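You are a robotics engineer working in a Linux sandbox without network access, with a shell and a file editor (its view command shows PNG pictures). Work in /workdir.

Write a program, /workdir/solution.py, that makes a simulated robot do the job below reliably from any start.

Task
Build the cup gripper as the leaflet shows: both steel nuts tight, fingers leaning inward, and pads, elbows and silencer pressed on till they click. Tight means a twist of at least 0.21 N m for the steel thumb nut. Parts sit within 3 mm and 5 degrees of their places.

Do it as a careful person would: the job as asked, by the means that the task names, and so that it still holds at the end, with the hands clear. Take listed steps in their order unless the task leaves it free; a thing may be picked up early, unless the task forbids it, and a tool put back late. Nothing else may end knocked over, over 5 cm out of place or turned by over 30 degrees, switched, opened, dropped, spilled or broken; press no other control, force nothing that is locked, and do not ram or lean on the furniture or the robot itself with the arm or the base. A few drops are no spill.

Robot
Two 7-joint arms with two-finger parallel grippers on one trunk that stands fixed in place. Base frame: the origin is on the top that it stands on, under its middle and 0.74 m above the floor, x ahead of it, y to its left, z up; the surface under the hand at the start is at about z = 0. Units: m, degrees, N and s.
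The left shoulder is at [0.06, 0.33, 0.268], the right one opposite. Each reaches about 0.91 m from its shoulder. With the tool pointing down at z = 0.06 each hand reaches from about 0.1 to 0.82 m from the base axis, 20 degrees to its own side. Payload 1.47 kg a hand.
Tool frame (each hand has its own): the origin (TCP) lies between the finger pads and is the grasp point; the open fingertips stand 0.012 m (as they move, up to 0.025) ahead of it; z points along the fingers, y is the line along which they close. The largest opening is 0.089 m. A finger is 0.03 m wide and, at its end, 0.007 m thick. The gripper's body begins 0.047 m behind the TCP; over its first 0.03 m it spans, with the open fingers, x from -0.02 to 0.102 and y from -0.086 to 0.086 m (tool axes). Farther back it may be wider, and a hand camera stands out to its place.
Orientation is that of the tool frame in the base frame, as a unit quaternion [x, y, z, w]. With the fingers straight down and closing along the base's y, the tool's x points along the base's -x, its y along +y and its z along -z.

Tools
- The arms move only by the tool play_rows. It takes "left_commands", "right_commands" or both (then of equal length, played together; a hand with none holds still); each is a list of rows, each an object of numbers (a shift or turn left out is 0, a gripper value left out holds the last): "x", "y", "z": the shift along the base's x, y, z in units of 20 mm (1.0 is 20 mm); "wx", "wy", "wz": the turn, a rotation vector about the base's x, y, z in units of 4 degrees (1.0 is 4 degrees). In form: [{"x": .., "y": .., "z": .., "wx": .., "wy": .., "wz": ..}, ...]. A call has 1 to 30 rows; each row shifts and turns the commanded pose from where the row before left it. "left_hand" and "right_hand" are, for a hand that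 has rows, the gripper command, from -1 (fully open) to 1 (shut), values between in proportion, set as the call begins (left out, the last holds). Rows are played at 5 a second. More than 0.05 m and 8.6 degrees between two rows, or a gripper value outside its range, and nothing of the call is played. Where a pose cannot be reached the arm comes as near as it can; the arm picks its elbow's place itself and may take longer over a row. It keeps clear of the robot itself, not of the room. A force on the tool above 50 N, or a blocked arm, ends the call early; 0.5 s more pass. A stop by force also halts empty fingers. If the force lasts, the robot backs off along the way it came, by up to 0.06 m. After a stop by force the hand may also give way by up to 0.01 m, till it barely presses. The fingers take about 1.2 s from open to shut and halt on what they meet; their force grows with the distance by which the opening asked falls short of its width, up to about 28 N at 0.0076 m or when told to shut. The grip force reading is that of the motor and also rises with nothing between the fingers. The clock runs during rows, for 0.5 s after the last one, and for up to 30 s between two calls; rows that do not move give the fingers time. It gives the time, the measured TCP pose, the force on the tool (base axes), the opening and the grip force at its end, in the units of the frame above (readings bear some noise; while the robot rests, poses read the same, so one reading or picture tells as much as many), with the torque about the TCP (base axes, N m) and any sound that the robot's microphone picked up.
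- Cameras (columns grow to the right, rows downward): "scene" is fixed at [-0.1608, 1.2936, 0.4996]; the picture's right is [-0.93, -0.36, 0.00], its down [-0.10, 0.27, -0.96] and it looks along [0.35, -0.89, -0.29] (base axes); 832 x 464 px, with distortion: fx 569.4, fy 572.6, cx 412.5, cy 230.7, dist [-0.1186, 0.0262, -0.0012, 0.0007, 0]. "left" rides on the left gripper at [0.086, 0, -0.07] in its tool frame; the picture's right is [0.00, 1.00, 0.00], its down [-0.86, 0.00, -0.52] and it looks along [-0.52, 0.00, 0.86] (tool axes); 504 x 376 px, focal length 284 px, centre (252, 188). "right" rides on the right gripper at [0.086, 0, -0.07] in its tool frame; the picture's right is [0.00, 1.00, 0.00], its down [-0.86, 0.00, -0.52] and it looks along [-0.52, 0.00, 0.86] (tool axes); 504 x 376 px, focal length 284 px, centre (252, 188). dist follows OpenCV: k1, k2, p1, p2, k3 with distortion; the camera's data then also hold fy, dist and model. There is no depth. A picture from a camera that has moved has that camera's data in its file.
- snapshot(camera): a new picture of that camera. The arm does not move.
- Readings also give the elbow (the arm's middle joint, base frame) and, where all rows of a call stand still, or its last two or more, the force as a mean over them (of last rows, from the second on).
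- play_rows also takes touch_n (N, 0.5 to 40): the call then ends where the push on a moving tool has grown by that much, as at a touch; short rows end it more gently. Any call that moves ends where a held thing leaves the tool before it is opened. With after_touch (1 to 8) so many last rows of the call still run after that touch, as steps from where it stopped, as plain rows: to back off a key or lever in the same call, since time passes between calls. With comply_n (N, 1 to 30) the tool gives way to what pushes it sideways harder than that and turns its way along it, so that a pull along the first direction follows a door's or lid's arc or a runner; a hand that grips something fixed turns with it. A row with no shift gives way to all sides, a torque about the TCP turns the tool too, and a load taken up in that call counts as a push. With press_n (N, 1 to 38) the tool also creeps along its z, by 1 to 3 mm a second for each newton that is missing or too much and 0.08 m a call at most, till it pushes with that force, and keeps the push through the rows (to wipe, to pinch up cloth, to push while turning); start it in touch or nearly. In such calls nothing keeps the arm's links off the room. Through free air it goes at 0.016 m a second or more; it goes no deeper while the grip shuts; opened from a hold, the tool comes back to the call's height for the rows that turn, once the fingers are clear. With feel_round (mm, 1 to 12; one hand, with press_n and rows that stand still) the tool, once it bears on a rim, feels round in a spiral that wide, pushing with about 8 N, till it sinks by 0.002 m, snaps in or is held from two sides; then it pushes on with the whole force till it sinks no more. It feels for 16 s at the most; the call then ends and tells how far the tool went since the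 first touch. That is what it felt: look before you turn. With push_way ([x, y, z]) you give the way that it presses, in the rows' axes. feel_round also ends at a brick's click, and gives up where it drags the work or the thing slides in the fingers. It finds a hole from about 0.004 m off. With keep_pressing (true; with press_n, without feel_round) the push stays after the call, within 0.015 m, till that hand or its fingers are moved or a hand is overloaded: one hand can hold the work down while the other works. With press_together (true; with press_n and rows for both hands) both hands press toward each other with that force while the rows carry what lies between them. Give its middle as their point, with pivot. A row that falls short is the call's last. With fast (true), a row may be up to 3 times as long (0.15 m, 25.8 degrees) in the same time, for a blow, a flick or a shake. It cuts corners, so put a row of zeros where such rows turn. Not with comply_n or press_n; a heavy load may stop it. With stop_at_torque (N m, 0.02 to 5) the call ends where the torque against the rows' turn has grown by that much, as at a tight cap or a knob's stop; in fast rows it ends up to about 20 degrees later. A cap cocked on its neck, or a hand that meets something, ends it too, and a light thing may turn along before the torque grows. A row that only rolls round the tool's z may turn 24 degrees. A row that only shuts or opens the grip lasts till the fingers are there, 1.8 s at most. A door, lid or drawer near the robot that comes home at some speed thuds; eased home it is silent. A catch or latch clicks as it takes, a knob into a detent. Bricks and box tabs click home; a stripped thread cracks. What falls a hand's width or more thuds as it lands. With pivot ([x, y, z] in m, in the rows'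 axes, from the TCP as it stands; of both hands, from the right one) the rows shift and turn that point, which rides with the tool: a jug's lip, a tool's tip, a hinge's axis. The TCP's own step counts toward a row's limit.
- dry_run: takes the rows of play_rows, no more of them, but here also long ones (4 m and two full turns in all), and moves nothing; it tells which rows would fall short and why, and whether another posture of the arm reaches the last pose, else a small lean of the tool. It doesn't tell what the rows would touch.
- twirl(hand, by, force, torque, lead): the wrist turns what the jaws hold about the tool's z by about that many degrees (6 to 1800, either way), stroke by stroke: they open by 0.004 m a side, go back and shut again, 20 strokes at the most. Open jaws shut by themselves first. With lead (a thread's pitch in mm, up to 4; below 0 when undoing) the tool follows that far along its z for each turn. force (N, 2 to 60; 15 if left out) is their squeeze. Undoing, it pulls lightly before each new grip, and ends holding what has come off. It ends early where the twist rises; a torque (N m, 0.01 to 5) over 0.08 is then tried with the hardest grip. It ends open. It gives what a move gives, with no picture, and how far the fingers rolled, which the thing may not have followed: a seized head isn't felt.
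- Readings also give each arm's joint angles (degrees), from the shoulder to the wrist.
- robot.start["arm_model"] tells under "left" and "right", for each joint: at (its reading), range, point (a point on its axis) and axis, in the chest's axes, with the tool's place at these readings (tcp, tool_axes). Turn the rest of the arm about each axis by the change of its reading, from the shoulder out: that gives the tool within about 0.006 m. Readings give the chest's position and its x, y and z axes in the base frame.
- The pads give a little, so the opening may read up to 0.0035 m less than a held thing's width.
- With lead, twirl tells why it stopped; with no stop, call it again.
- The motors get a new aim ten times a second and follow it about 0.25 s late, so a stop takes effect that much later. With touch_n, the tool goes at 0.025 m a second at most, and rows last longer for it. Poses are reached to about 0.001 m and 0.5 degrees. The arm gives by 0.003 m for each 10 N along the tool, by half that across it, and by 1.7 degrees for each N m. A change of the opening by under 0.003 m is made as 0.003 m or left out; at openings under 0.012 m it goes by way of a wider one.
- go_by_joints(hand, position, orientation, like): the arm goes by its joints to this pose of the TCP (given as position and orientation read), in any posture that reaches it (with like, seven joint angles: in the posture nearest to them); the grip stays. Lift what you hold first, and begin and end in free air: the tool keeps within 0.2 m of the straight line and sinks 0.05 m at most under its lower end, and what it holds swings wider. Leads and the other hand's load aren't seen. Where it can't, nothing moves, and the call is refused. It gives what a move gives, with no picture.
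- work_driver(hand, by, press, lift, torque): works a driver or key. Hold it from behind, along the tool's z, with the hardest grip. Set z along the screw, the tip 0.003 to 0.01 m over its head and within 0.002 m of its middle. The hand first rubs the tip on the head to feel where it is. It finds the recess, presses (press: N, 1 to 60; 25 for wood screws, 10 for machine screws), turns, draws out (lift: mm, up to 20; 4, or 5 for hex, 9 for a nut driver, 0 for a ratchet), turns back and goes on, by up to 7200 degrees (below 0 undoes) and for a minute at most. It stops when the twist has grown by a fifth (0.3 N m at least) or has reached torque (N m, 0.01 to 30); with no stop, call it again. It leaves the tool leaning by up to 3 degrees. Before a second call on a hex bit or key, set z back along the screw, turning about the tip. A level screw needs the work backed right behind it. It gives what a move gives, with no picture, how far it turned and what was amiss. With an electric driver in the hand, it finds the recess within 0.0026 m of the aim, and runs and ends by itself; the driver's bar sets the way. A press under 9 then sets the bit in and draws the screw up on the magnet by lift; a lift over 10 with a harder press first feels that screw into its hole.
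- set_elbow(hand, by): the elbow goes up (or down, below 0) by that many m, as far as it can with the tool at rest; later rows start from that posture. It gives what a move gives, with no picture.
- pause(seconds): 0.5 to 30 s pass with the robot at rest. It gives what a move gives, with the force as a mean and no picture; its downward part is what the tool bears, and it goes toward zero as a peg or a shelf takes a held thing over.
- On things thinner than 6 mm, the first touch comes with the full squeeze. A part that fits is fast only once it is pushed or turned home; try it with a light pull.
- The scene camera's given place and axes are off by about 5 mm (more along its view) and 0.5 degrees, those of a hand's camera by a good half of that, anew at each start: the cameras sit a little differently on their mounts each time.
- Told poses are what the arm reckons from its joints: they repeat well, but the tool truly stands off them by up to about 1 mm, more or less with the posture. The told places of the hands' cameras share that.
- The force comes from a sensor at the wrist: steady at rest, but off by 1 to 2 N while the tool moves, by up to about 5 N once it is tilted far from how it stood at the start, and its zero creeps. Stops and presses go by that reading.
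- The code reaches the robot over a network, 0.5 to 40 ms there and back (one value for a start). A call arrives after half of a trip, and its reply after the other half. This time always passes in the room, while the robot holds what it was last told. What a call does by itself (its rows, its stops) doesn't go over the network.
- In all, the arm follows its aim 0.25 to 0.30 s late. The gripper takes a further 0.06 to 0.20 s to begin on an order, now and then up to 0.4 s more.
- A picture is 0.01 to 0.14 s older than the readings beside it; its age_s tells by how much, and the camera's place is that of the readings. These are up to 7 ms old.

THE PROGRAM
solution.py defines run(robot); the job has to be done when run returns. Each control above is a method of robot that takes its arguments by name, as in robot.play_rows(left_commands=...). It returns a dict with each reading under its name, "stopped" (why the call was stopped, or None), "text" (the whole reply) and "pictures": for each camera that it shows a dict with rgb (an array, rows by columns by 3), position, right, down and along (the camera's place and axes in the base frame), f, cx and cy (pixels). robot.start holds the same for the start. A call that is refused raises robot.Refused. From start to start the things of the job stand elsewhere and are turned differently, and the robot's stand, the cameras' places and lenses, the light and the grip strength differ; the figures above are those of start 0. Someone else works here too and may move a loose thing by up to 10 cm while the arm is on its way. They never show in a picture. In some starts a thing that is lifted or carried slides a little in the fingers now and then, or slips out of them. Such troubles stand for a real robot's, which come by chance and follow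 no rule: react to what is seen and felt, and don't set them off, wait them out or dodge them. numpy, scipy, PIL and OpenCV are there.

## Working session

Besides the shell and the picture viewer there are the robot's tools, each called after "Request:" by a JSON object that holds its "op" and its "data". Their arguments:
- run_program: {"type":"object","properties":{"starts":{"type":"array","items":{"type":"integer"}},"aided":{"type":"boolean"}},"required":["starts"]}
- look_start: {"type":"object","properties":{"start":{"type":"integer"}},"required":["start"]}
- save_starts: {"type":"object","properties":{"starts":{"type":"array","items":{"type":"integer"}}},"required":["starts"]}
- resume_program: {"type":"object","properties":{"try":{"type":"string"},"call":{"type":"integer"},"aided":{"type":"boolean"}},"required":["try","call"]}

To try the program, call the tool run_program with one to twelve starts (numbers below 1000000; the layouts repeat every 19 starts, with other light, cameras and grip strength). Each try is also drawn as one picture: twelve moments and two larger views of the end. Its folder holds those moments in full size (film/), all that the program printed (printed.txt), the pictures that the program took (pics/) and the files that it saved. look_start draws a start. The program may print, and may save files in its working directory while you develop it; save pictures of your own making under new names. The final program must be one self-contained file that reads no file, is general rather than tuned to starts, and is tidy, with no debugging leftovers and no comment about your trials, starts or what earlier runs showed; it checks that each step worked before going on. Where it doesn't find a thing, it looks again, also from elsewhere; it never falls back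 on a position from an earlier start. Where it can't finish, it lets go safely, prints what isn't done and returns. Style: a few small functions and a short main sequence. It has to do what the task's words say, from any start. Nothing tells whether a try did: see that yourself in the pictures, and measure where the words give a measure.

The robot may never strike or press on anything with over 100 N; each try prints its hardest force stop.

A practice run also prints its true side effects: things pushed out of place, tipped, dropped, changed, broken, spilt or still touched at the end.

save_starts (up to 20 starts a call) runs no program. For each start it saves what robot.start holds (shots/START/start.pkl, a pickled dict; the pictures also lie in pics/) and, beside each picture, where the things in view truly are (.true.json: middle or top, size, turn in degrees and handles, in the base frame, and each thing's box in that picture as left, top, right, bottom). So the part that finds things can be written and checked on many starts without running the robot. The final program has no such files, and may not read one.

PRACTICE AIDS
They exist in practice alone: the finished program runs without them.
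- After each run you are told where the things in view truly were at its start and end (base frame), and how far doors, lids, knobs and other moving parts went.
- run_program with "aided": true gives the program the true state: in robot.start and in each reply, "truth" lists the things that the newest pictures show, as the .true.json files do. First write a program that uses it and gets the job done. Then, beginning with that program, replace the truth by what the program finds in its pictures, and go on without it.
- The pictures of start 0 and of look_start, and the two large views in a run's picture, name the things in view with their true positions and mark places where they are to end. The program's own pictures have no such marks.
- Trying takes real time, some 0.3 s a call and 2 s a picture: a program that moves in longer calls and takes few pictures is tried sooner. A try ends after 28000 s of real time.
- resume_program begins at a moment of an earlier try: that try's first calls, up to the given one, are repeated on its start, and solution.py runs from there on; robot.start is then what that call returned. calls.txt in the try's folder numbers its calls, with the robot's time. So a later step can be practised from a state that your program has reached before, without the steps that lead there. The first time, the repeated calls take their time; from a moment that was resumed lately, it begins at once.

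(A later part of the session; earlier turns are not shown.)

```bash
cd /workdir; ls; ls -d */ ; cat build.sh; wc -l src/*
```

```text
__pycache__
build.sh
dev
m1.png
m2.png
m3.png
pics
runs
shots
solution.py
src
start0
__pycache__/
dev/
pics/
runs/
shots/
src/
start0/
#!/bin/sh
# ./build.sh dev [extra] -> with instrumentation
cd /workdir; cat src/*.py > solution.py; [ "$1" = dev ] && cat dev/debug.py >> solution.py; [ -n "$2" ] && cat dev/$2.py >> solution.py; python -m py_compile solution.py; wc -l solution.py
  183 src/a_geometry.py
  195 src/b_parts.py
  476 src/c_vision.py
  184 src/d_motion.py
  167 src/e_bench.py
  233 src/f_plan.py
  267 src/g_job.py
 1705 total
```

```bash
cd /workdir; cat src/g_job.py
```

```text
# ---------------------------------------------------------------- handling

def pick_up(bench, part, move):
    """Takes the part after a close look; False if it does not lie as the move was planned for."""
    arm, hold, planned = move.arm, move.hold, part.pose
    arm.set_gap(hold.gap)
    bench.travel(arm, above(part.pose @ hold.tool))
    if not bench.confirm(part, [arm.look()]):
        bench.things.remove(part)
        raise Trouble(f'the {part.kind.name} is not where it was')
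    part.pose = min(part.kind.alike(part.pose), key=lambda twin: np.linalg.norm(turn_between(planned, twin)))
    if np.linalg.norm(part.pose[:3, 3] - planned[:3, 3]) > 0.005 or np.linalg.norm(turn_between(planned, part.pose)) > 9:
        return False
    tool = part.pose @ hold.tool
    up = -tool[:3, 2] if hold.rough else Z
    arm.go(shifted(tool, 0.035 * up))
    if arm.sink(np.zeros(3), tool[:3, 3], (0.02, 0.008, 0), 5, up) and arm.pose[2, 3] > tool[2, 3] + 0.002:
        raise Trouble(f'the fingers met something on the way down to the {part.kind.name}')
    arm.set_gap(0)
    if not -max(5, hold.rough * hold.width / 3) < arm.opening / MM - hold.width < 3 + abs(hold.skew) / 2:
        raise Trouble(f'the fingers missed the {part.kind.name}')
    arm.load, arm.held, arm.origin = part, hold.held, tool @ hold.held
    if not hold.skew:
        arm.held = shifted(hold.held, (inv(arm.pose) @ tool)[:3, 3] * (1, 0, 1))
    arm.go(above(arm.pose))
    return True


def let_go(arm):
    """Opens the fingers a little, and lifts them off the part."""
    arm.set_gap(min(arm.opening / MM + 12, FULL_GAP))
    arm.load = None
    arm.go(above(arm.pose))


def set_down(bench, arm, target):
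    part = arm.load
    bench.travel(arm, above(target @ inv(arm.held)))
    for heights, touch in ((0.02, 0.008), 4), (np.arange(0.006, -0.005, -0.002), 2):
        if arm.sink(arm.held[:3, 3], target[:3, 3], heights, touch):
            break
    part.pose, part.stops = levelled(target) if target[2, 2] > 0.6 else target, (*part.stops, target)
    part.stray = False
    let_go(arm)


# ---------------------------------------------------------------- the job

@dataclass
class Step:
    name: str
    kind: Kind
    place: tuple           # in mm, in the housing's frame
    yaw: float = 0
    parent: int = 0        # what it sits on: 0 is the housing, 1 the part of the first step, and so on

    def ideal(self, bench):
        return bench.built[0].pose @ frame(np.array(self.place) * MM, self.yaw * Z)

    def slot(self, bench):
        """Where the part goes on; its parent may stand a little off its own place."""
        if not self.parent:
            return self.ideal(bench)
        return bench.built[self.parent].pose @ inv(STEPS[self.parent - 1].ideal(bench)) @ self.ideal(bench)


STEPS = [
    Step('piston', PISTON, (0, 0, 6)),
    Step('right jaw', JAW, (0, -44, 24), 90),
    Step('left jaw', JAW, (0, 44, 24), -90),
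    Step('cover', COVER, (0, 0, 36)),
    Step('right nut', NUT, (0, -100, 48)),
    Step('left nut', NUT, (0, 100, 48)),
    Step('silencer', SILENCER, (-50.3, 0, 16)),
    Step('right elbow', ELBOW, (-50.3, -48.2, 16), 180),
    Step('left elbow', ELBOW, (-50.3, 48.2, 16), 180),
    Step('right finger', FINGER, (0, -44, 54), 90, parent=2),
    Step('left finger', FINGER, (0, 44, 54), -90, parent=3),
    Step('right pad', PAD, (0, -33.8, 112), parent=10),
    Step('left pad', PAD, (0, 33.8, 112), parent=11),
]
PUSH_FITS = SILENCER, ELBOW, PAD
THREAD_PITCH = 1.25        # mm
NUT_TORQUE = 0.28          # N m; 0.21 counts as tight


def standoff(bench, arm, step):
    """How far the part in the fingers is above its seat."""
    return (arm.pose @ arm.held)[2, 3] - step.slot(bench)[2, 3]


def aim(bench, arm, step):
    """The step's slot, from a look at it and at the part in the fingers."""
    view = arm.look()
    bench.track_load(arm, view)
    bench.track_housing([view])
    if step.parent:
        refine({bench.built[step.parent]: IN_SEAT}, [view], others=bench.things)
    return step.slot(bench)


def is_on(bench, arm, step):
    """Whether the part in the fingers has gone into its slot; it may have slid, so the picture has the last word."""
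    allowed = 0.011 if step.kind is NUT else 0.0035
    if standoff(bench, arm, step) > allowed:
        bench.track_load(arm, arm.look())
    return standoff(bench, arm, step) < allowed


def coax(bench, arm, step):
    """Pushes gently while the part makes headway, and feels round once it bears on a rim; True if it went on."""
    stalls = 0
    while not is_on(bench, arm, step):
        if stalls == 2:
            return False
        height = arm.pose[2, 3]
        arm.play([], still=5, press_n=9, **(dict(feel_round=3) if stalls else {}))
        stalls = stalls + 1 if height - arm.pose[2, 3] < 0.0015 else 0
    return True


def engage(bench, arm, step, target):
    """Brings the part in the fingers down into its slot."""
    turn, arm.clicked = inv(step.slot(bench)) @ target, False
    rim = bench.ground(arm.load).dip(target, arm.load.kind.shape.cloud, 2)
    for _ in range(3):
        bench.travel(arm, above(target @ inv(arm.held), rim + 0.025))
        target = aim(bench, arm, step) @ turn
        arm.go(above(target @ inv(arm.held), rim + 0.02))
        arm.sink(arm.held[:3, 3], target[:3, 3], (rim + 0.012, rim + 0.006, rim + 0.002, -0.003))
        if coax(bench, arm, step):
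            arm.load.pose = step.ideal(bench) @ turn
            return
        arm.go(above(arm.pose, rim + 0.02))
    raise Trouble(f'the {step.name} does not go on')


def screw_tight(bench, arm, step):
    """Turns the nut down till the twist rises at its seat; one that binds sooner is backed off and run on again."""
    for _ in range(8):
        arm.reply = arm.robot.twirl(hand=arm.side, by=900, force=15, torque=NUT_TORQUE, lead=THREAD_PITCH)
        if 'torque asked' in str(arm.reply['stopped']):
            if standoff(bench, arm, step) < 0.004:
                return True
            arm.reply = arm.robot.twirl(hand=arm.side, by=-360, force=25, lead=-THREAD_PITCH)
    return False


def press(arm, forces):
    """Pushes down harder and harder till a click is heard, and gives way to what pushes the hand sideways."""
    for force in forces:
        if not arm.clicked:
            arm.play([shifted(arm.pose, arm.force * (1, 1, 0) * 0.15 * MM)], still=3, press_n=force)
    return arm.clicked


def click_home(arm):
    """Presses the part home; as it slides in the fingers under a hard push, the last of it is done from above."""
    if not press(arm, (9, 12, 15, 17, 19)):
        top = apply(arm.pose @ arm.held, arm.load.kind.shape.corners[:, 2].max() * Z)
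        let_go(arm)
        arm.set_gap(0)
        arm.sink(fingertip(0) * Z, top, (0.012, 0.005, -0.005))
        press(arm, (12, 17, 22, 27, 33))
        arm.go(above(arm.pose, 0.03))
        arm.set_gap(35)
    return arm.clicked


def fasten(bench, arm, step):
    """Makes the engaged part fast; False if it did not tighten or click."""
    if step.kind is NUT:
        return screw_tight(bench, arm, step)
    return step.kind not in PUSH_FITS or click_home(arm)


def release(bench, arm, step):
    """Lets go of a part that is on; the jaws tend to creep inward, so they are drawn back first."""
    if arm.load and (step.kind is JAW or step.parent):
        point, aside = arm.held[:3, 3], bench.built[0].pose[:3, 1] * np.sign(step.place[1]) * 0.2 * MM
        arm.sink(point, np.r_[step.ideal(bench)[:2, 3], apply(arm.pose, point)[2]] + aside, (0.0003, 0.0003))
    if arm.load:
        let_go(arm)


def sits_well(bench, arm, step):
    """Looks, if need be from two places, whether the part last put on is in its slot."""
    part = bench.built[-1]
    seat = inv(step.ideal(bench)) @ part.pose
    for retreat in (0, 0.04):
        lookout = above(step.ideal(bench) @ seat @ inv(arm.held) @ frame(-retreat * X), 0.045 + retreat)
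        if not close(arm.pose, lookout) or retreat:
            bench.travel(arm, lookout)
        view = arm.look()
        bench.track_housing([view])
        part.pose = ideal = step.ideal(bench) @ seat
        refine({part: NEAR_SEAT}, [view], others=bench.things)
        if part.score > 0.15 and np.linalg.norm((part.pose - ideal)[:3, 3]) < 0.004:
            return True
    return False


def clear_hands(bench):
    """Empties the hands and parks them; a loose part still held goes back to where it lay."""
    for arm in bench.arms:
        arm.play([], still=5)
        if arm.load and arm.load not in bench.built:
            if arm.opening > 0.005:
                set_down(bench, arm, arm.origin)
            else:
                bench.things.remove(arm.load)
                arm.load = None
        if arm.load or arm.reply[arm.side + '_grip_force'] > 5:
            let_go(arm)
        bench.park(arm)


def fetch(bench, step):
    """Gets a part for the step into a hand that can put it on; returns that move."""
    for _ in range(14):
        if not bench.built or len(of_kind(bench.things, step.kind)) < step.kind.count:
            bench.survey(step)
            continue
        part, move = choose_move(bench, bench.loose(step.kind), step.slot(bench))
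        if pick_up(bench, part, move):
            if apart(move.target, step.slot(bench)) < MM:
                return move
            set_down(bench, move.arm, move.target)
            if move.hold.rough:
                bench.things.remove(part)
    return None


def install(bench, step):
    """Does one step, and takes it up again after a trouble; False if it cannot be done."""
    placed = fast = False
    for attempt in range(10):
        try:
            if attempt:
                clear_hands(bench)
                bench.survey(step)
            if not placed:
                move = fetch(bench, step)
                if not move:
                    return False
                engage(bench, move.arm, step, move.target)
                bench.built.append(move.arm.load)
                placed = True
                fast = fasten(bench, move.arm, step)
                release(bench, move.arm, step)
            return fast and sits_well(bench, move.arm, step)
        except (Trouble, bench.robot.Refused) as trouble:
            print(f'{step.name}: {trouble}')
            for arm in bench.arms:
                arm.shunned.append(arm.goal)
    return False


def run(robot):
    bench, todo = Bench(robot), list(STEPS)
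    while todo and install(bench, todo[0]):
        todo.pop(0)
    with suppress(Trouble, robot.Refused):
        clear_hands(bench)
    print('Not done: ' + ', '.join(step.name for step in todo) if todo else 'The gripper is built.')
```

```bash
cd /workdir; cat dev/dl.sh; cat dev/drop2.py; dev/dl.sh 037 | cut -c1-260
```

```text
#!/bin/bash
# dl.sh RUN : one line per forced drop
for f in /workdir/runs/$1_*/log.txt; do echo "## $(echo $f | sed 's/.*start//; s/\/log.txt//')"; awk '/DROP /{out=""; on=1} on&&/TRUTH/{s=$0; sub(/.*TRUTH /,"",s); split(s,a," "); out=a[1]} on&&/ move /{ m=($0~/ROUGH/)?"R":($0~/FINAL/)?"F":"s"; out=out " " m} on&&/TROUBLE in (pick_up|choose_move|engage|set_down|clear_hands)/{s=$0; sub(/.*TROUBLE in [a-z_]* /,"",s); if(s~/left the tool/)s="slip"; else if(s~/met some/)s="met"; else if(s~/missed/)s="miss"; else if(s~/not where/)s="gone"; else if(s~/no arm/)s="NOARM"; else if(s~/fell short/)s="short"; else if(s~/forced/)s=""; else s=substr(s,1,50); out=out "(" s ")"} /RESULT/&&on{s=$0; sub(/.*RESULT /,"",s); print "  " s ": " out; on=0}' $f; done

# ---- forced drops over or beside the housing (development only)
_engage0, _dropped, _WHICH, _LAST, _LIMIT = engage, [], WHICH, LAST, LIMIT
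_rng = None
def engage(bench, arm, step, target):
    global _rng
    _rng = _rng or np.random.default_rng(int(bench.robot.start['pictures']['left']['rgb'].sum()) + SEED)
    if STEPS.index(step) in _WHICH and _dropped.count(step) < (2 if step.kind is COVER else 1):
        _dropped.append(step)
        rim = bench.ground(arm.load).dip(target, arm.load.kind.shape.cloud, 2)
        way = bench.ground(arm.load).route(arm, arm.pose, above(target @ inv(arm.held), rim + 0.025), cloud_of(round(arm.opening / MM), arm.load, arm.held))
        room = cv2.distanceTransform((heights(bench.built) == 0).astype('uint8'), cv2.DIST_L2, 5) * CELL
        ok = [i for i in range(len(way) - 2) if room[cell_of(way[i + 1][:3, 3])] < (0.07 if step.kind is COVER else 0.035)]
        i = _rng.choice(ok) if ok else max(len(way) - 3, 0)
        arm.go(*way[:i + 1]); _log('DROP', step.name, apply(inv(bench.built[0].pose), (arm.pose @ arm.held)[:3, 3]) * 1000)
        arm.play(way[i + 1:i + 3], step=0.012, **{arm.side + '_hand': float(1 - 2 * (arm.opening / MM + 6) / 88.8)})
        arm.play([], still=5); arm.go(above(arm.pose, 0.03)); arm.set_gap(0)
        _ST['watch'] = step; _ST['fails'] = 4 - _LIMIT
        raise Trouble('forced drop')
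    return _engage0(bench, arm, step, target)
_survey0 = Bench.survey
def _survey(b, step):
    n0 = _ST['n']; _ST['fails'] = _ST.get('fails', 0) + 1
    if _ST['fails'] > 4: raise _GiveUp()
    try: _survey0(b, step)
    finally:
        if _ST.get('watch'):
            _flush(); name = _ST['watch'].kind.name; T = {}
            for n in range(n0 + 1, _ST['n'] + 1):
                for t in _pk.load(open(f'v{n:03d}.pkl', 'rb'))['truth'] or []:
                    if t['name'].endswith(name): T[tuple(t['centre'])] = t
            _log('TRUTH', f'v{n0 + 1}', name, ' | '.join(f"{apply(inv(b.built[0].pose), t['centre']) * 1000} tilt {t['tilt']} yaw {t['yaw']}" for t in T.values()))
            _ST['watch'] = None
Bench.survey = _survey
class _GiveUp(Exception): pass
_install0 = install
def install(bench, step):
    n = STEPS.index(step); _ST['fails'] = 0
    if n > _LAST: return False
    if step.parent and bench.built[step.parent] not in bench.things: ok = False
    else:
        try: ok = _install0(bench, step)
        except _GiveUp: ok = False
    _log('RESULT', step.name, ok)
    if not ok and n not in (0, 3):
        with suppress(Trouble): clear_hands(bench)
        if len(bench.built) <= n + 1: bench.built.append(Thing(step.kind, step.ideal(bench)))
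        if len(of_kind(bench.things, step.kind)) < step.kind.count: step.kind.count -= 1
        return True
    return ok
## 38
  right nut True: v34 F
  silencer False: v100 s(gone) s s s(slip) s(gone) s(slip)
  right elbow True: v181 s(gone) s(gone) s F(gone) s s F
  left elbow True: v287 s s F
  right finger True: v311 s F
  left finger True: v335 s F(slip) s F
  right pad True: v379 s F
  left pad False: v405
## 40
  silencer True: v107 s F
  right elbow True: v151 s F(short) F
  left elbow True: v197 s F
  right finger True: v220 F
  left finger True: v244 s F
  right pad True: v267 F
  left pad True: v289 s F
## 41
## 43
  right nut True: v33 s F
  silencer True: v63 R s s F
  right elbow True: v107 s s F
  left elbow False: v133 s(gone) s(gone) s(gone) s(gone)
  right finger True: v210 s(slip) F
  left finger True: v254 s s F
  right pad True: v280 F
  left pad True: v302 s(slip) s F
## 45
  right nut True: v72 F
  silencer False: v118(NOARM)(NOARM)(NOARM)(NOARM)
  right elbow True: v213 s F F
  left elbow True: v239 s F
  right finger True: v262 F
  left finger True: v286 s F
  right pad True: v309 R R s F(gone) s F
  left pad True: v412 s s s F
## 50
  right nut True: v35 F
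  silencer True: v64 F
  right elbow True: v88 s s s F
  left elbow True: v116 F
  right finger True: v138 s F
  left finger True: v163 s F
  right pad True: v186 F
  left pad False: v210
```

```bash
cd /workdir; ls runs | tail -12; tail -60 runs/037_start38/log.txt | cut -c1-220
```

```text
036_start119
036_start120
036_start121
036_start122
036_start123
036_start124
037_start38
037_start40
037_start41
037_start43
037_start45
037_start50
[4122.8 c1875] RESULT left finger True
[4122.8 c1875] ===== right pad
[4131.4 c1879] move pad [ 449.2 -155.5   12.4] right FINAL w22 pitch -0 skew 0 cost 1.0 pick [426.5  24.1  33.3 -24.6   0.    0. ] place [541.8  62.9 145.8  12.1  -0.    0. ] 1s 2 dry
[4140.7 c1884]   v378 confirm pad True 0.42 [1.  0.2 0.4] [-0. -0. -0.]
[4149.6 c1891]   picked True opening 19.6 [ 26   6  -1 137   0  36  24] elbow
[4153.0 c1892] DROP right pad [ 38.8 -75.8 154.9]
[4155.0 c1893]     play_rows {} pos [306.7 153.  187.8] F [0.4, -0.8, 0.6] open 0.026 | heard: thud
[4255.5 c1949]   v396 housing 0.60 [-0.6 -0.  -0.4] [ 0.  -0.1  0.1] z -0.4
[4255.5 c1949] survey wall 0.743 hous(287,185 0.60) leaf(592,116 0.89) pad(69,-156 0.68) pad(411,238 0.48)
[4255.5 c1949] TRUTH v379 pad [105.   52.8  13.1] tilt 180 yaw 160.0 | [-236.6 -339.7   13.9] tilt 0 yaw 40.0
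[4255.5 c1951] move pad [  69.  -155.8   11.9] right stage [ 234. -160.    0.] up=True w22 pitch -35 skew 0 cost 5.3 pick [175.7  85.7  36.9 -71.2  33.1  11.3] place [247.4  44.1  37.1 -14.1   8.5  33.9] 10s 2 dry
[4285.4 c1956]   v397 confirm pad True 0.51 [2.  0.4 0.7] [ 0. -0.  0.]
[4294.1 c1963]   picked True opening 19.9 [ 39 -24  20 167  32  68  20] elbow
[4306.9 c1970]     play_rows {'touch_n': 2} pos [ 238.2 -157.2   37.4] F [0.3, -0.3, 0.9] open 0.0199 | stopped in row 2 (right hand): the force on the tool changed by as much as was asked; the commanded pose now lies on
[4306.9 c1970]   release [0.2 0.6 0.5] [ 26   9  13 143   4  63   7] elbow
[4319.8 c1978] move pad [ 234. -160.   12.] left FINAL w22 pitch -0 skew 0 cost 1.0 pick [520.  -70.4  33.   -4.6   0.    0. ] place [303.2 -35.9 145.4   5.9   0.1  -0.1] 0s 2 dry
[4332.7 c1983]   v398 confirm pad True 0.41 [-0.4  0.2  0.3] [ 0.  0. -0.]
[4341.5 c1990]   picked True opening 19.6 [ 47  23  25 116 -14  44   5] elbow
[4345.7 c1992]   v399 load 0.53 [-0.   0.  -0.4] [0.  0.  0.1]
[4345.7 c1992]   v399 housing 0.45 [-0.7  0.1  0.3] [0.  0.1 0. ] z -0.1
[4345.7 c1992]   seat [306.1 152.5 112.4] parent 0.65
[4352.5 c1997]     play_rows {'touch_n': 4} pos [306.8 151.3 145.4] F [-0.6, -0.3, 1.0] open 0.0217 | stopped in row 7 (left hand): the force on the tool changed by as much as was asked; the commanded pose now lies on th
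[4352.5 c1997]   is_on True [ 0.7 -1.   1.1]
[4353.9 c1998]     play_rows {'press_n': 9} pos [307.7 151.1 145.4] F [-2.5, 1.8, 9.0] open 0.0217 | 
[4355.2 c1999]     play_rows {'press_n': 12} pos [307.4 151.1 145.3] F [-2.6, 1.6, 10.9] open 0.0217 | 
[4356.6 c2000]     play_rows {'press_n': 15} pos [307.7 150.9 145.2] F [-3.2, 2.6, 14.7] open 0.0217 | 
[4357.9 c2001]     play_rows {'press_n': 17} pos [307.1 151.5 144.3] F [-3.8, 1.6, 16.4] open 0.0217 | heard: snap
[4359.0 c2002]     play_rows {'touch_n': 4} pos [306.3 151.3 144.1] F [-0.9, -0.3, 0.5] open 0.0217 | stopped in row 2 (left hand): the force on the tool changed by as much as was asked; the commanded pose now lies on th
[4359.0 c2002]   release [1.2 0.1 0.3] [ 26 -27  10 157   6  50   2] elbow
[4362.3 c2006]   v400 housing 0.46 [ 0.6  0.1 -0. ] [-0. -0. -0.] z -0.1
[4362.3 c2006]   done True right pad 0.53 [ 1.5 -0.4  1.2] 
[4362.3 c2006] RESULT right pad True
[4362.3 c2006] ===== left pad
[4362.3 c2008] move pad [410.7 237.8  12.7] left stage [300.4 -22.   10.2] up=False w22 pitch -35 skew 0 cost 30.8 pick [366.  -16.7  31.7 -73.8  33.6   9.8] place [426.8 -54.7  23.1 -95.3 -54.8   5.1] 4s 2 dry
[4371.9 c2012]   v401 confirm pad True 0.35 [-0.1  2.   0.1] [ 0. -0.  0.]
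[4380.7 c2019]   picked True opening 19.6 [ 22  10  10 135 -36  62 -34] elbow
[4392.7 c2024]     play_rows {'touch_n': 2} pos [306.6 -18.1  27.5] F [-0.5, -0.1, 0.5] open 0.0196 | stopped in row 2 (left hand): the force on the tool changed by as much as was asked; the commanded pose now lies on th
[4392.7 c2024]   release [-0.2  0.2  4.9] [  16   34   18  119   42   65 -148] elbow
[4396.0 c2029] move pad [290.  -28.   10.2] left stage [ 356. -116.    0.] up=True w22 pitch -35 skew 0 cost 8.6 pick [425.1 -59.3  30.6 -90.7  35.   -0.4] place [526.5 -54.4  27.3 -65.6 -50.1 -22.8] 6s 2 dry
[4407.4 c2033]   v402 confirm pad True 0.31 [2.1 0.4 0.8] [155.4  90.8   0. ]
[4407.4 c2033]   picked False opening 35.5 [ 57  14  17 130 -47  57 -42] elbow
[4407.4 c2035] move pad [292.1 -27.7  11. ] left stage [ 396. -174.    0.] up=True w22 pitch -35 skew 0 cost 8.4 pick [426.1 -59.1  30.6 -90.3  35.   -0.2] place [597.3 -54.6  27.4 -65.4 -50.  -22.9] 6s 2 dry
[4416.4 c2039]   v403 confirm pad True 0.43 [-0.8 -0.1  0.8] [ 0.  -0.   0.4]
[4425.1 c2046]   picked True opening 19.6 [ 57  14  18 130 -47  57 -42] elbow
[4438.7 c2053]     play_rows {'touch_n': 2} pos [ 406.3 -156.8   28. ] F [-0.8, -0.3, 0.9] open 0.0196 | stopped in row 2 (left hand): the force on the tool changed by as much as was asked; the commanded pose now lies on
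[4438.7 c2053]   release [0.4 0.2 1.4] [   1   54   46  106   36   33 -119] elbow
[4454.8 c2061] move pad [ 396. -174.   12.] right FINAL w22 pitch -0 skew 0 cost 4.1 pick [370.4  24.9  33.    5.1   0.    0. ] place [600.5  65.8 146.6  -5.3  -0.   -0.2] 0s 2 dry
[4464.0 c2066]   v404 confirm pad True 0.39 [0.4 0.1 0.3] [-0. -0.  0.]
[4472.8 c2073]   picked True opening 19.6 [ 29  -3  -5 149  -1  34  -5] elbow
[4477.0 c2074] DROP left pad [  0.3  33.5 156.3]
[4579.2 c2131]   v422 housing 0.48 [ 0.4 -0.2  0.2] [-0.1 -0.   0.1] z 0.1
[4579.2 c2131] survey wall 0.739 hous(287,185 0.48) leaf(592,116 0.89)
[4579.2 c2131] TRUTH v405 pad [ -2.9  28.7 137. ] tilt 30 yaw -162.0 | [  0.9 -33.3 124.9] tilt 0 yaw 102.0
[4675.1 c2175]   v440 housing 0.58 [-0.9 -0.1 -0.2] [-0.   0.1 -0.1] z -0.2
[4675.1 c2175] survey wall 0.691 hous(286,185 0.58) leaf(592,116 0.89)
[4770.5 c2219]   v458 housing 0.52 [ 1.1 -0.   0.6] [ 0.1 -0.  -0. ] z 0.4
[4770.5 c2219] survey wall 0.739 hous(288,185 0.52) leaf(592,116 0.89)
[4866.2 c2263]   v476 housing 0.54 [-0.2 -0.1 -0.2] [-0.1 -0.1  0.1] z 0.3
[4866.2 c2263] survey wall 0.739 hous(287,185 0.54) leaf(592,116 0.89)
[4866.2 c2263] RESULT left pad False
```

```bash
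cd /workdir; awk '/===== left elbow/,/RESULT left elbow/' runs/037_start43/log.txt | cut -c1-230 | head -50; echo; awk '/===== silencer/,/RESULT right elbow/' runs/037_start38/log.txt | grep -v "play_rows\|release\|housing 0" | cut -c1-200 | head -80
```

```text
[1857.8 c825] ===== left elbow
[1857.8 c827] move elbow [241.5 -75.9   7.2] left stage [419.  -86.7   7.8] up=False w25 pitch -20 skew 0 cost 14.6 pick [437.3 -65.9  30.    1.   -0.3  20. ] place [536.1 -47.5  29.9 -61.8  17.6   9.5] 4s 2 dry
[1868.6 c831]   v130 confirm elbow True 0.46 [ 0.4  0.4 -0.3] [0.  0.  1.1]
[1877.4 c838]   picked True opening 24.4 [ 95  24 -32 114  13  66  -8] elbow
[1888.8 c846]     play_rows {'touch_n': 2} pos [422.9 -65.6  30. ] F [-0.6, 0.6, 0.6] open 0.0244 | stopped in row 2 (left hand): the force on the tool changed by as much as was asked; the commanded pose now lies on the row's line
[1888.8 c846]   release [ 0.4 -0.4 -0. ] [ 79  40 -30 100   3  55 -58] elbow
[1892.1 c851] move elbow [420.  -72.    7.1] left stage [422.  -75.5   0. ] up=True w25 pitch 55 skew 0 cost 8.6 pick [531.7 -46.6  28.1 -62.7 -48.9 -25.2] place [539.6 -50.4  31.  -88.9  35.    0.7] 4s 2 dry
[1902.7 c855]   v131 confirm elbow True 0.55 [ 0.1 -0.9 -0. ] [ 0.  0. -1.]
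[1911.9 c862]   picked True opening 24.4 [  33   27   -4  120   77   58 -140] elbow
[1926.1 c870]     play_rows {'touch_n': 2} pos [404.3 -85.4  31.4] F [-0.1, 1.0, 0.8] open 0.0244 | stopped in row 2 (left hand): the force on the tool changed by as much as was asked; the commanded pose now lies on the row's line
[1926.1 c870]   release [-0.3  0.2  0.3] [ 92  42 -35 106 -15  49 -65] elbow
[1939.9 c878] move elbow [420.  -72.   14.2] right FINAL w16 pitch -0 skew 0 cost 3.1 pick [442.5  35.1  33.  -95.1   0.    0. ] place [504.6  67.   48.6 -67.8  -0.2  -0.1] 0s 2 dry
[1950.0 c883]   v132 confirm elbow True 0.65 [-1.2 -0.5 -0. ] [ 0. -0.  2.]
[1959.3 c890]   picked True opening 15.9 [ 26   9  10 134  -3  37  95] elbow
[1962.7 c891] DROP left elbow [-47.8  48.8  90.9]
[2065.6 c948]   v150 housing 0.47 [-0.7 -0.4  0.1] [-0.   0.   0.1] z -0.0
[2065.6 c948] survey wall 0.738 hous(287,86 0.47) leaf(610,3 0.89) pad(332,-130 0.64) pad(260,-228 0.68) fing(169,137 0.56) fing(99,99 0.60) elbo(264,135 0.35 STRAY)
[2065.6 c948] TRUTH v133 elbow [-43.3  48.2  41.2] tilt 21 yaw -92.0 | [-53.3 -47.9  30.2] tilt 0 yaw -91.0
[2065.6 c950] move elbow [264.  135.2  38.6] left stage [422.  88.   0.] up=True w16 pitch -20 skew -12 cost 12.0 pick [279.9 -44.4  60.1  46.3 -14.5  13.8] place [437.3 -34.3  36.  -55.5  27.8  15.4] 1s 2 dry
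[2106.8 c955]   v151 confirm elbow False 0.41 [  4.6   1.  -16.1] [  -9.6 -118.6  119.4]
[2106.8 c955] TROUBLE in pick_up the elbow is not where it was
[2198.1 c1004]   v169 housing 0.43 [-0.  -0.2  0.2] [0. 0. 0.] z 0.2
[2198.1 c1004] survey wall 0.738 hous(287,85 0.43) leaf(610,3 0.89) pad(332,-130 0.60) pad(259,-228 0.62) fing(169,137 0.56) fing(99,99 0.59) elbo(263,134 0.45 STRAY)
[2198.1 c1006] move elbow [262.7 134.1  40.3] right stage [425.5  90.    0. ] up=True w16 pitch -20 skew 0 cost 11.0 pick [505.4  66.7  64.5 -68.4  18.6   7.4] place [542.8  49.4  36.1 -19.    1.6   0.9] 3s 2 dry
[2240.8 c1011]   v170 confirm elbow False 0.37 [  7.1   4.9 -17.7] [ 90.6 -27.8  -7.9]
[2240.8 c1011] TROUBLE in pick_up the elbow is not where it was
[2334.8 c1060]   v188 housing 0.46 [ 0.1  0.5 -0.3] [-0.1  0.1 -0. ] z -0.1
[2334.8 c1060] survey wall 0.738 hous(287,86 0.46) leaf(610,3 0.89) pad(332,-130 0.63) pad(260,-228 0.68) fing(169,137 0.58) fing(99,99 0.56) elbo(264,134 0.28 STRAY)
[2334.8 c1062] move elbow [264.  134.3  38.4] right stage [418.  259.5   0. ] up=True w16 pitch 20 skew 0 cost 16.1 pick [505.6  66.7  60.  112.7  18.4   7.7] place [685.3  58.7  36.    1.3   1.2 -31.3] 1s 2 dry
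[2377.4 c1067]   v189 confirm elbow False 0.32 [  4.   -1.5 -15.9] [-53.3  86.4 -71.1]
[2377.4 c1067] TROUBLE in pick_up the elbow is not where it was
[2470.6 c1116]   v207 housing 0.46 [ 0.3 -0.2  0.2] [ 0.  -0.1  0. ] z 0.1
[2470.6 c1116] survey wall 0.738 hous(287,86 0.46) leaf(610,3 0.89) pad(332,-130 0.65) pad(260,-228 0.68) fing(169,137 0.58) fing(99,99 0.59) elbo(264,136 0.34 STRAY)
[2470.6 c1118] move elbow [264.1 135.5  38.6] left stage [418.  259.5   0. ] up=True w16 pitch 20 skew -12 cost 18.5 pick [ 279.8  -44.3   60.  -136.   -13.9   14.4] place [362.9 -11.8  35.9  72.   29.9 -11.9] 2s 2 dry
[2511.9 c1123]   v208 confirm elbow False 0.33 [0.2 0.1 0. ] [ 0.  -0.   1.2]
[2511.9 c1123] TROUBLE in pick_up the elbow is not where it was
[2525.6 c1128] RESULT left elbow False

[1222.4 c464] ===== silencer
[1222.4 c466] move silencer [307.  432.8  10.1] left stage [290. 404.  10.] up=False w20 pitch -0 skew 0 cost 12.9 pick [ 264.7   22.    27.1 -135.9    0.     0. ] place [262.6  16.4  27.  -16.4   0. 
[1233.5 c470]   v97 confirm silencer True 0.87 [ 0.6  0.  -0.2] [-0.   0.  -0.1]
[1242.0 c477]   picked True opening 19.9 [   9  -27  -37  168  -28   38 -116] elbow
[1257.5 c489] move silencer [308. 404.  10.] left stage [308. 404.   0.] up=True w20 pitch -35 skew 0 cost 8.0 pick [268.5  16.   31.1 -16.    9.6  33.6] place [273.7  13.4  28.1 136.6  37.8  40. ] 4s
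[1265.6 c493]   v98 confirm silencer True 0.75 [ 0.4 -1.7  0.1] [ 0.   0.  -0.6]
[1274.3 c500]   picked True opening 19.6 [ -4   6  -7 139  -6  70  -7] elbow
[1295.5 c513] move silencer [308. 404.  18.] left FINAL w20 pitch -0 skew 0 cost 3.6 pick [258.8  16.6  39.   -1.6   0.    0. ] place [244.1 -36.6  55.2  36.8   0.   -0.1] 0s 2 dry
[1306.7 c518]   v99 confirm silencer True 0.52 [0.2 0.2 0.1] [-0.  0.  0.]
[1315.2 c525]   picked True opening 19.9 [ 12 -32 -35 168 -26  42  16] elbow
[1318.6 c526] DROP silencer [-2.4 77.5 91.5]
[1419.3 c582] survey wall 0.691 hous(287,185 0.52) leaf(592,116 0.89) pad(449,-155 0.67) pad(69,-156 0.75) elbo(193,233 0.53) elbo(483,406 0.57) fing(150,240 0.54) fing(396,-34 0.58) sile(301,256 0.46
[1419.3 c582] TRUTH v100 silencer [-4.5 72.  66.1] tilt 0 yaw -27.0
[1419.3 c584] move silencer [300.7 256.5  61.3] left stage [410. 320.  10.] up=False w20 pitch -35 skew 0 cost 22.9 pick [257.1 -19.9  84.5 -65.6  31.9  14.5] place [350.5  -2.4  24.4  93.   53.5   2.
[1458.2 c588]   v118 confirm silencer False 0.46 [ 18.9  12.1 -69.3] [-13.8  88.5 -16.9]
[1458.2 c588] TROUBLE in pick_up the silencer is not where it was
[1547.5 c636] survey wall 0.739 hous(287,185 0.56) leaf(592,116 0.89) pad(450,-155 0.68) pad(69,-156 0.68) elbo(194,233 0.54) elbo(482,406 0.56) fing(150,240 0.51) fing(396,-35 0.55) sile(301,257 0.43
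[1547.5 c638] move silencer [300.9 256.5  62.2] left stage [412. 314.  10.] up=False w20 pitch -35 skew 0 cost 26.7 pick [261.9 -19.1  85.1 -43.   23.9  25.6] place [352.5  -3.4  23.7  92.9  55.7   2.
[1586.5 c642]   v137 confirm silencer True 0.46 [ 1.3 -1.1 -0. ] [-0.   0.   0.3]
[1595.3 c649]   picked True opening 19.9 [ 22  -6  11 142 -15  76 -22] elbow
[1613.9 c661] move silencer [412. 332.  10.] left stage [370. 390.   0.] up=True w20 pitch -35 skew 0 cost 7.6 pick [352.2   2.   31.1  88.  -35.    1.2] place [323.2   7.4  28.1 112.6  50.8  21.1] 6s
[1625.4 c665]   v138 confirm silencer True 0.46 [ 1.2 30.   0.1] [180.   -1.1  -0. ]
[1625.4 c665]   picked False opening 34.8 [  3   4 -22 144  43  55  39] elbow
[1625.4 c667] move silencer [413.  326.   10.1] left stage [370. 390.   0.] up=True w20 pitch -35 skew 0 cost 7.6 pick [353.1  -2.3  31.2 -88.4  35.    1. ] place [323.2   7.4  28.1 112.6  50.8  21.1]
[1643.0 c672]   v139 confirm silencer True 0.75 [-0.6  1.3  0. ] [ 0.  -0.   0.8]
[1651.7 c679]   picked True opening 19.9 [ 18   4   1 143 -42  54 -40] elbow
[1654.1 c680] TROUBLE in set_down stopped in row 10 (left hand): the held thing left the tool; the commanded pose is now the measured one
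[1744.5 c731] survey wall 0.739 hous(287,185 0.54) leaf(592,116 0.89) pad(450,-155 0.67) pad(69,-156 0.60) elbo(194,233 0.50) elbo(483,406 0.59) fing(150,240 0.48) fing(396,-35 0.53) sile(364,400 0.58
[1744.5 c733] move silencer [364.1 399.5  10.1] left stage [291.  -81.6  10. ] up=False w20 pitch -0 skew 0 cost 12.4 pick [309.6  13.5  27.1 -54.5   0.    0. ] place [450.  -60.7  27.    0.7   0.    
[1781.8 c737]   v158 confirm silencer False 0.04 [-35.3   1.2  25.9] [-103.4   39.2 -103.7]
[1781.8 c737] TROUBLE in pick_up the silencer is not where it was
[1870.2 c785] survey wall 0.739 hous(287,185 0.54) leaf(592,116 0.89) pad(449,-155 0.65) pad(69,-156 0.70) elbo(193,233 0.53) elbo(482,407 0.60) fing(149,240 0.56) fing(396,-34 0.57) sile(293,398 0.57
[1870.2 c787] move silencer [292.7 397.9   9.9] left stage [414. 246.   0.] up=True w20 pitch -35 skew 0 cost 14.0 pick [250.1  17.8  31.   39.4 -22.2  27. ] place [369.3 -16.5  28.1 106.5  52.7  15.7
[1907.3 c791]   v177 confirm silencer True 0.70 [ 0.3  0.1 -0. ] [ 0.  -0.  -0.9]
[1916.3 c798]   picked True opening 19.6 [ -9   0 -21 146  16  67  15] elbow
[1922.6 c799] TROUBLE in set_down stopped in row 30 (left hand): the held thing left the tool; the commanded pose is now the measured one
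[1936.0 c806] RESULT silencer False
[1939.1 c808] ===== right elbow
[1939.1 c810] move elbow [482.3 406.5   7.4] left stage [405.5 309.2   7.8] up=False w25 pitch 20 skew 0 cost 15.2 pick [425.1  11.1  30.  124.7  16.4  11.4] place [355.7  -6.6  29.7 -72.6 -19.1  -6. 
[1952.7 c814]   v178 confirm elbow True 0.71 [ 0.5 -0.3 -0.4] [ 0.  -0.  -0.2]
[1961.8 c821]   picked True opening 24.3 [  4  15  -8 125 -16  55 142] elbow
[1985.7 c835] move elbow [412.  296.    7.1] left stage [145.5 106.    0. ] up=True w25 pitch 55 skew 0 cost 9.0 pick [358.7  -8.1  28.1 108.9  52.   17.8] place [260.1 -68.4  31.   19.2 -11.5  33.1] 
[2005.3 c840]   v179 confirm elbow True 0.61 [-1.  -0.7  0. ] [ 0.   0.  -0.4]
[2014.7 c847]   picked True opening 24.3 [ 20  23  12 124 -42  82 158] elbow
[2046.4 c863] move elbow [142.  104.   14.1] right FINAL w16 pitch -0 skew 0 cost 3.0 pick [444.3  78.9  33.  -48.9   0.    0. ] place [506.3  67.3  48.7 -67.4  -0.1  -0. ] 0s 2 dry
[2060.1 c868]   v180 confirm elbow True 0.61 [ 0.6 -2.   0.1] [ 0.  -0.  -1.6]
[2069.2 c875]   picked True opening 16.0 [ 40  11  38 134 -11  38  58] elbow
[2072.3 c876] DROP right elbow [-45.3 -47.6  73.1]
[2175.2 c933] survey wall 0.739 hous(287,185 0.52) leaf(592,116 0.89) pad(450,-155 0.68) pad(69,-156 0.67) elbo(194,233 0.51) fing(149,240 0.46) fing(396,-34 0.53) elbo(263,138 0.35 STRAY)
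[2175.2 c933] TRUTH v181 elbow [-112.1   48.1    7.3] tilt 91 yaw 171.0 | [-43.2 -48.   41.1] tilt 25 yaw -88.0
[2175.2 c935] move elbow [263.2 138.   38.5] left stage [200.  12.   0.] up=True w16 pitch -20 skew -12 cost 11.8 pick [278.  -44.   60.4  46.9 -14.6  13.7] place [350.4 -66.5  36.3 -23.4  11.3  24.2]
[2216.2 c940]   v199 confirm elbow False 0.34 [ 11.7  11.6 -15.9] [ 89.4  23.3 -17.1]
[2216.2 c940] TROUBLE in pick_up the elbow is not where it was
[2307.4 c989] survey wall 0.739 hous(287,185 0.45) leaf(592,116 0.89) pad(450,-155 0.65) pad(69,-156 0.64) elbo(193,232 0.55) fing(150,240 0.55) fing(396,-35 0.50) elbo(263,138 0.32 STRAY)
[2307.4 c991] move elbow [262.7 137.9  38.4] right stage [285.5 -68.    0. ] up=True w16 pitch 20 skew -36 cost 23.1 pick [507.   66.8  60.3 108.2  19.    6.3] place [346.5  49.8  36.3 -79.1 -26.9   0
[2350.1 c996]   v218 confirm elbow False 0.35 [ 1.   0.4 -0. ] [ 0.  -0.   4.1]
[2350.1 c996] TROUBLE in pick_up the elbow is not where it was
[2444.2 c1045] survey wall 0.739 hous(287,185 0.53) leaf(592,116 0.89) pad(449,-155 0.68) pad(69,-156 0.67) elbo(193,232 0.57) fing(149,240 0.55) fing(396,-35 0.58) elbo(262,138 0.34 STRAY)
[2444.2 c1047] move elbow [262.2 138.3  37.8] left stage [285.5 -68.    0. ] up=True w16 pitch 20 skew -36 cost 29.5 pick [ 278.5  -44.1   60.1 -142.   -12.3   15.8] place [455.3 -60.6  36.5  30.7  10
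[2485.1 c1052]   v237 confirm elbow True 0.36 [-0.4  0.3  0. ] [ 0.  -0.  -0.7]
[2494.4 c1059]   picked True opening 16.0 [  47  -12  -10  150    9   59 -155] elbow
[2521.5 c1074] move elbow [282.  -66.   14.2] right FINAL w16 pitch -0 skew 0 cost 6.0 pick [345.7  49.3  33.  -79.3   0.    0. ] place [506.1  67.2  49.1 -67.2  -0.1   0. ] 0s 2 dry
[2533.1 c1079]   v238 confirm elbow False 0.31 [-15.2  13.4  -0. ] [ 0.  -0.   8.5]
[2533.1 c1079] TROUBLE in pick_up the elbow is not where it was
[2626.2 c1128] survey wall 0.739 hous(287,185 0.59) leaf(592,116 0.89) pad(450,-155 0.70) pad(69,-156 0.65) elbo(193,232 0.57) fing(150,240 0.48) fing(396,-35 0.54) elbo(251,-41 0.60)
[2626.2 c1130] move elbow [193.5 232.4   7.1] left stage [ 309.8 -117.8    7.8] up=False w28 pitch 20 skew 0 cost 25.9 pick [ 168.8  -35.4   29.9 -146.7  -11.    16.7] place [526.5 -60.6  29.9 101.3  
[2671.9 c1135]   v257 confirm elbow True 0.75 [ 0.6  0.4 -0.1] [-0. -0.  1.]
[2680.8 c1142]   picked True opening 27.9 [  52  -35  -32  171  -10   58 -146] elbow
[2720.9 c1158] move elbow [ 322.  -126.     7.1] right stage [ 325.5 -124.     0. ] up=True w25 pitch 55 skew 12 cost 13.7 pick [335.7  35.1  28.1 107.7  52.4  16.7] place [333.8  34.3  31.  -83.6  34
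[2731.4 c1163]   v258 confirm elbow True 0.75 [ 0.7 -0.7  0. ] [0.  0.  0.1]
[2740.2 c1170]   picked True opening 25.3 [  29   21  -19  128   43   82 -161] elbow
[2766.4 c1185] move elbow [ 322.  -126.    14.1] left FINAL w16 pitch -0 skew 0 cost 6.2 pick [525.9 -59.7  33.   89.7   0.    0. ] place [275.1 -44.6  48.5  44.7   0.1  -0.1] 0s 2 dry
[2778.3 c1190]   v259 confirm elbow True 0.60 [-2.9 -3.3  0. ] [ 0. -0. -3.]
[2787.2 c1197]   picked True opening 16.0 [ 49  23  12 114  -7  44  92] elbow
[2791.6 c1199]   v260 load 0.67 [-0.   0.  -0.2] [-0.   0.  -3.5]
[2791.6 c1199]   seat [255.5 137.6  15.4] parent 0.50
[2797.3 c1205]   v261 load 0.63 [-0.  0.  0.] [0.  0.  0.1]
[2797.3 c1205]   is_on False [0.5 0.1 9.8]
[2799.2 c1206]   is_on True [ 0.8 -0.5  1.4]
[2808.3 c1214]   done True right elbow 0.59 [ 0.  -0.2 -0. ] yaw -1.2
```

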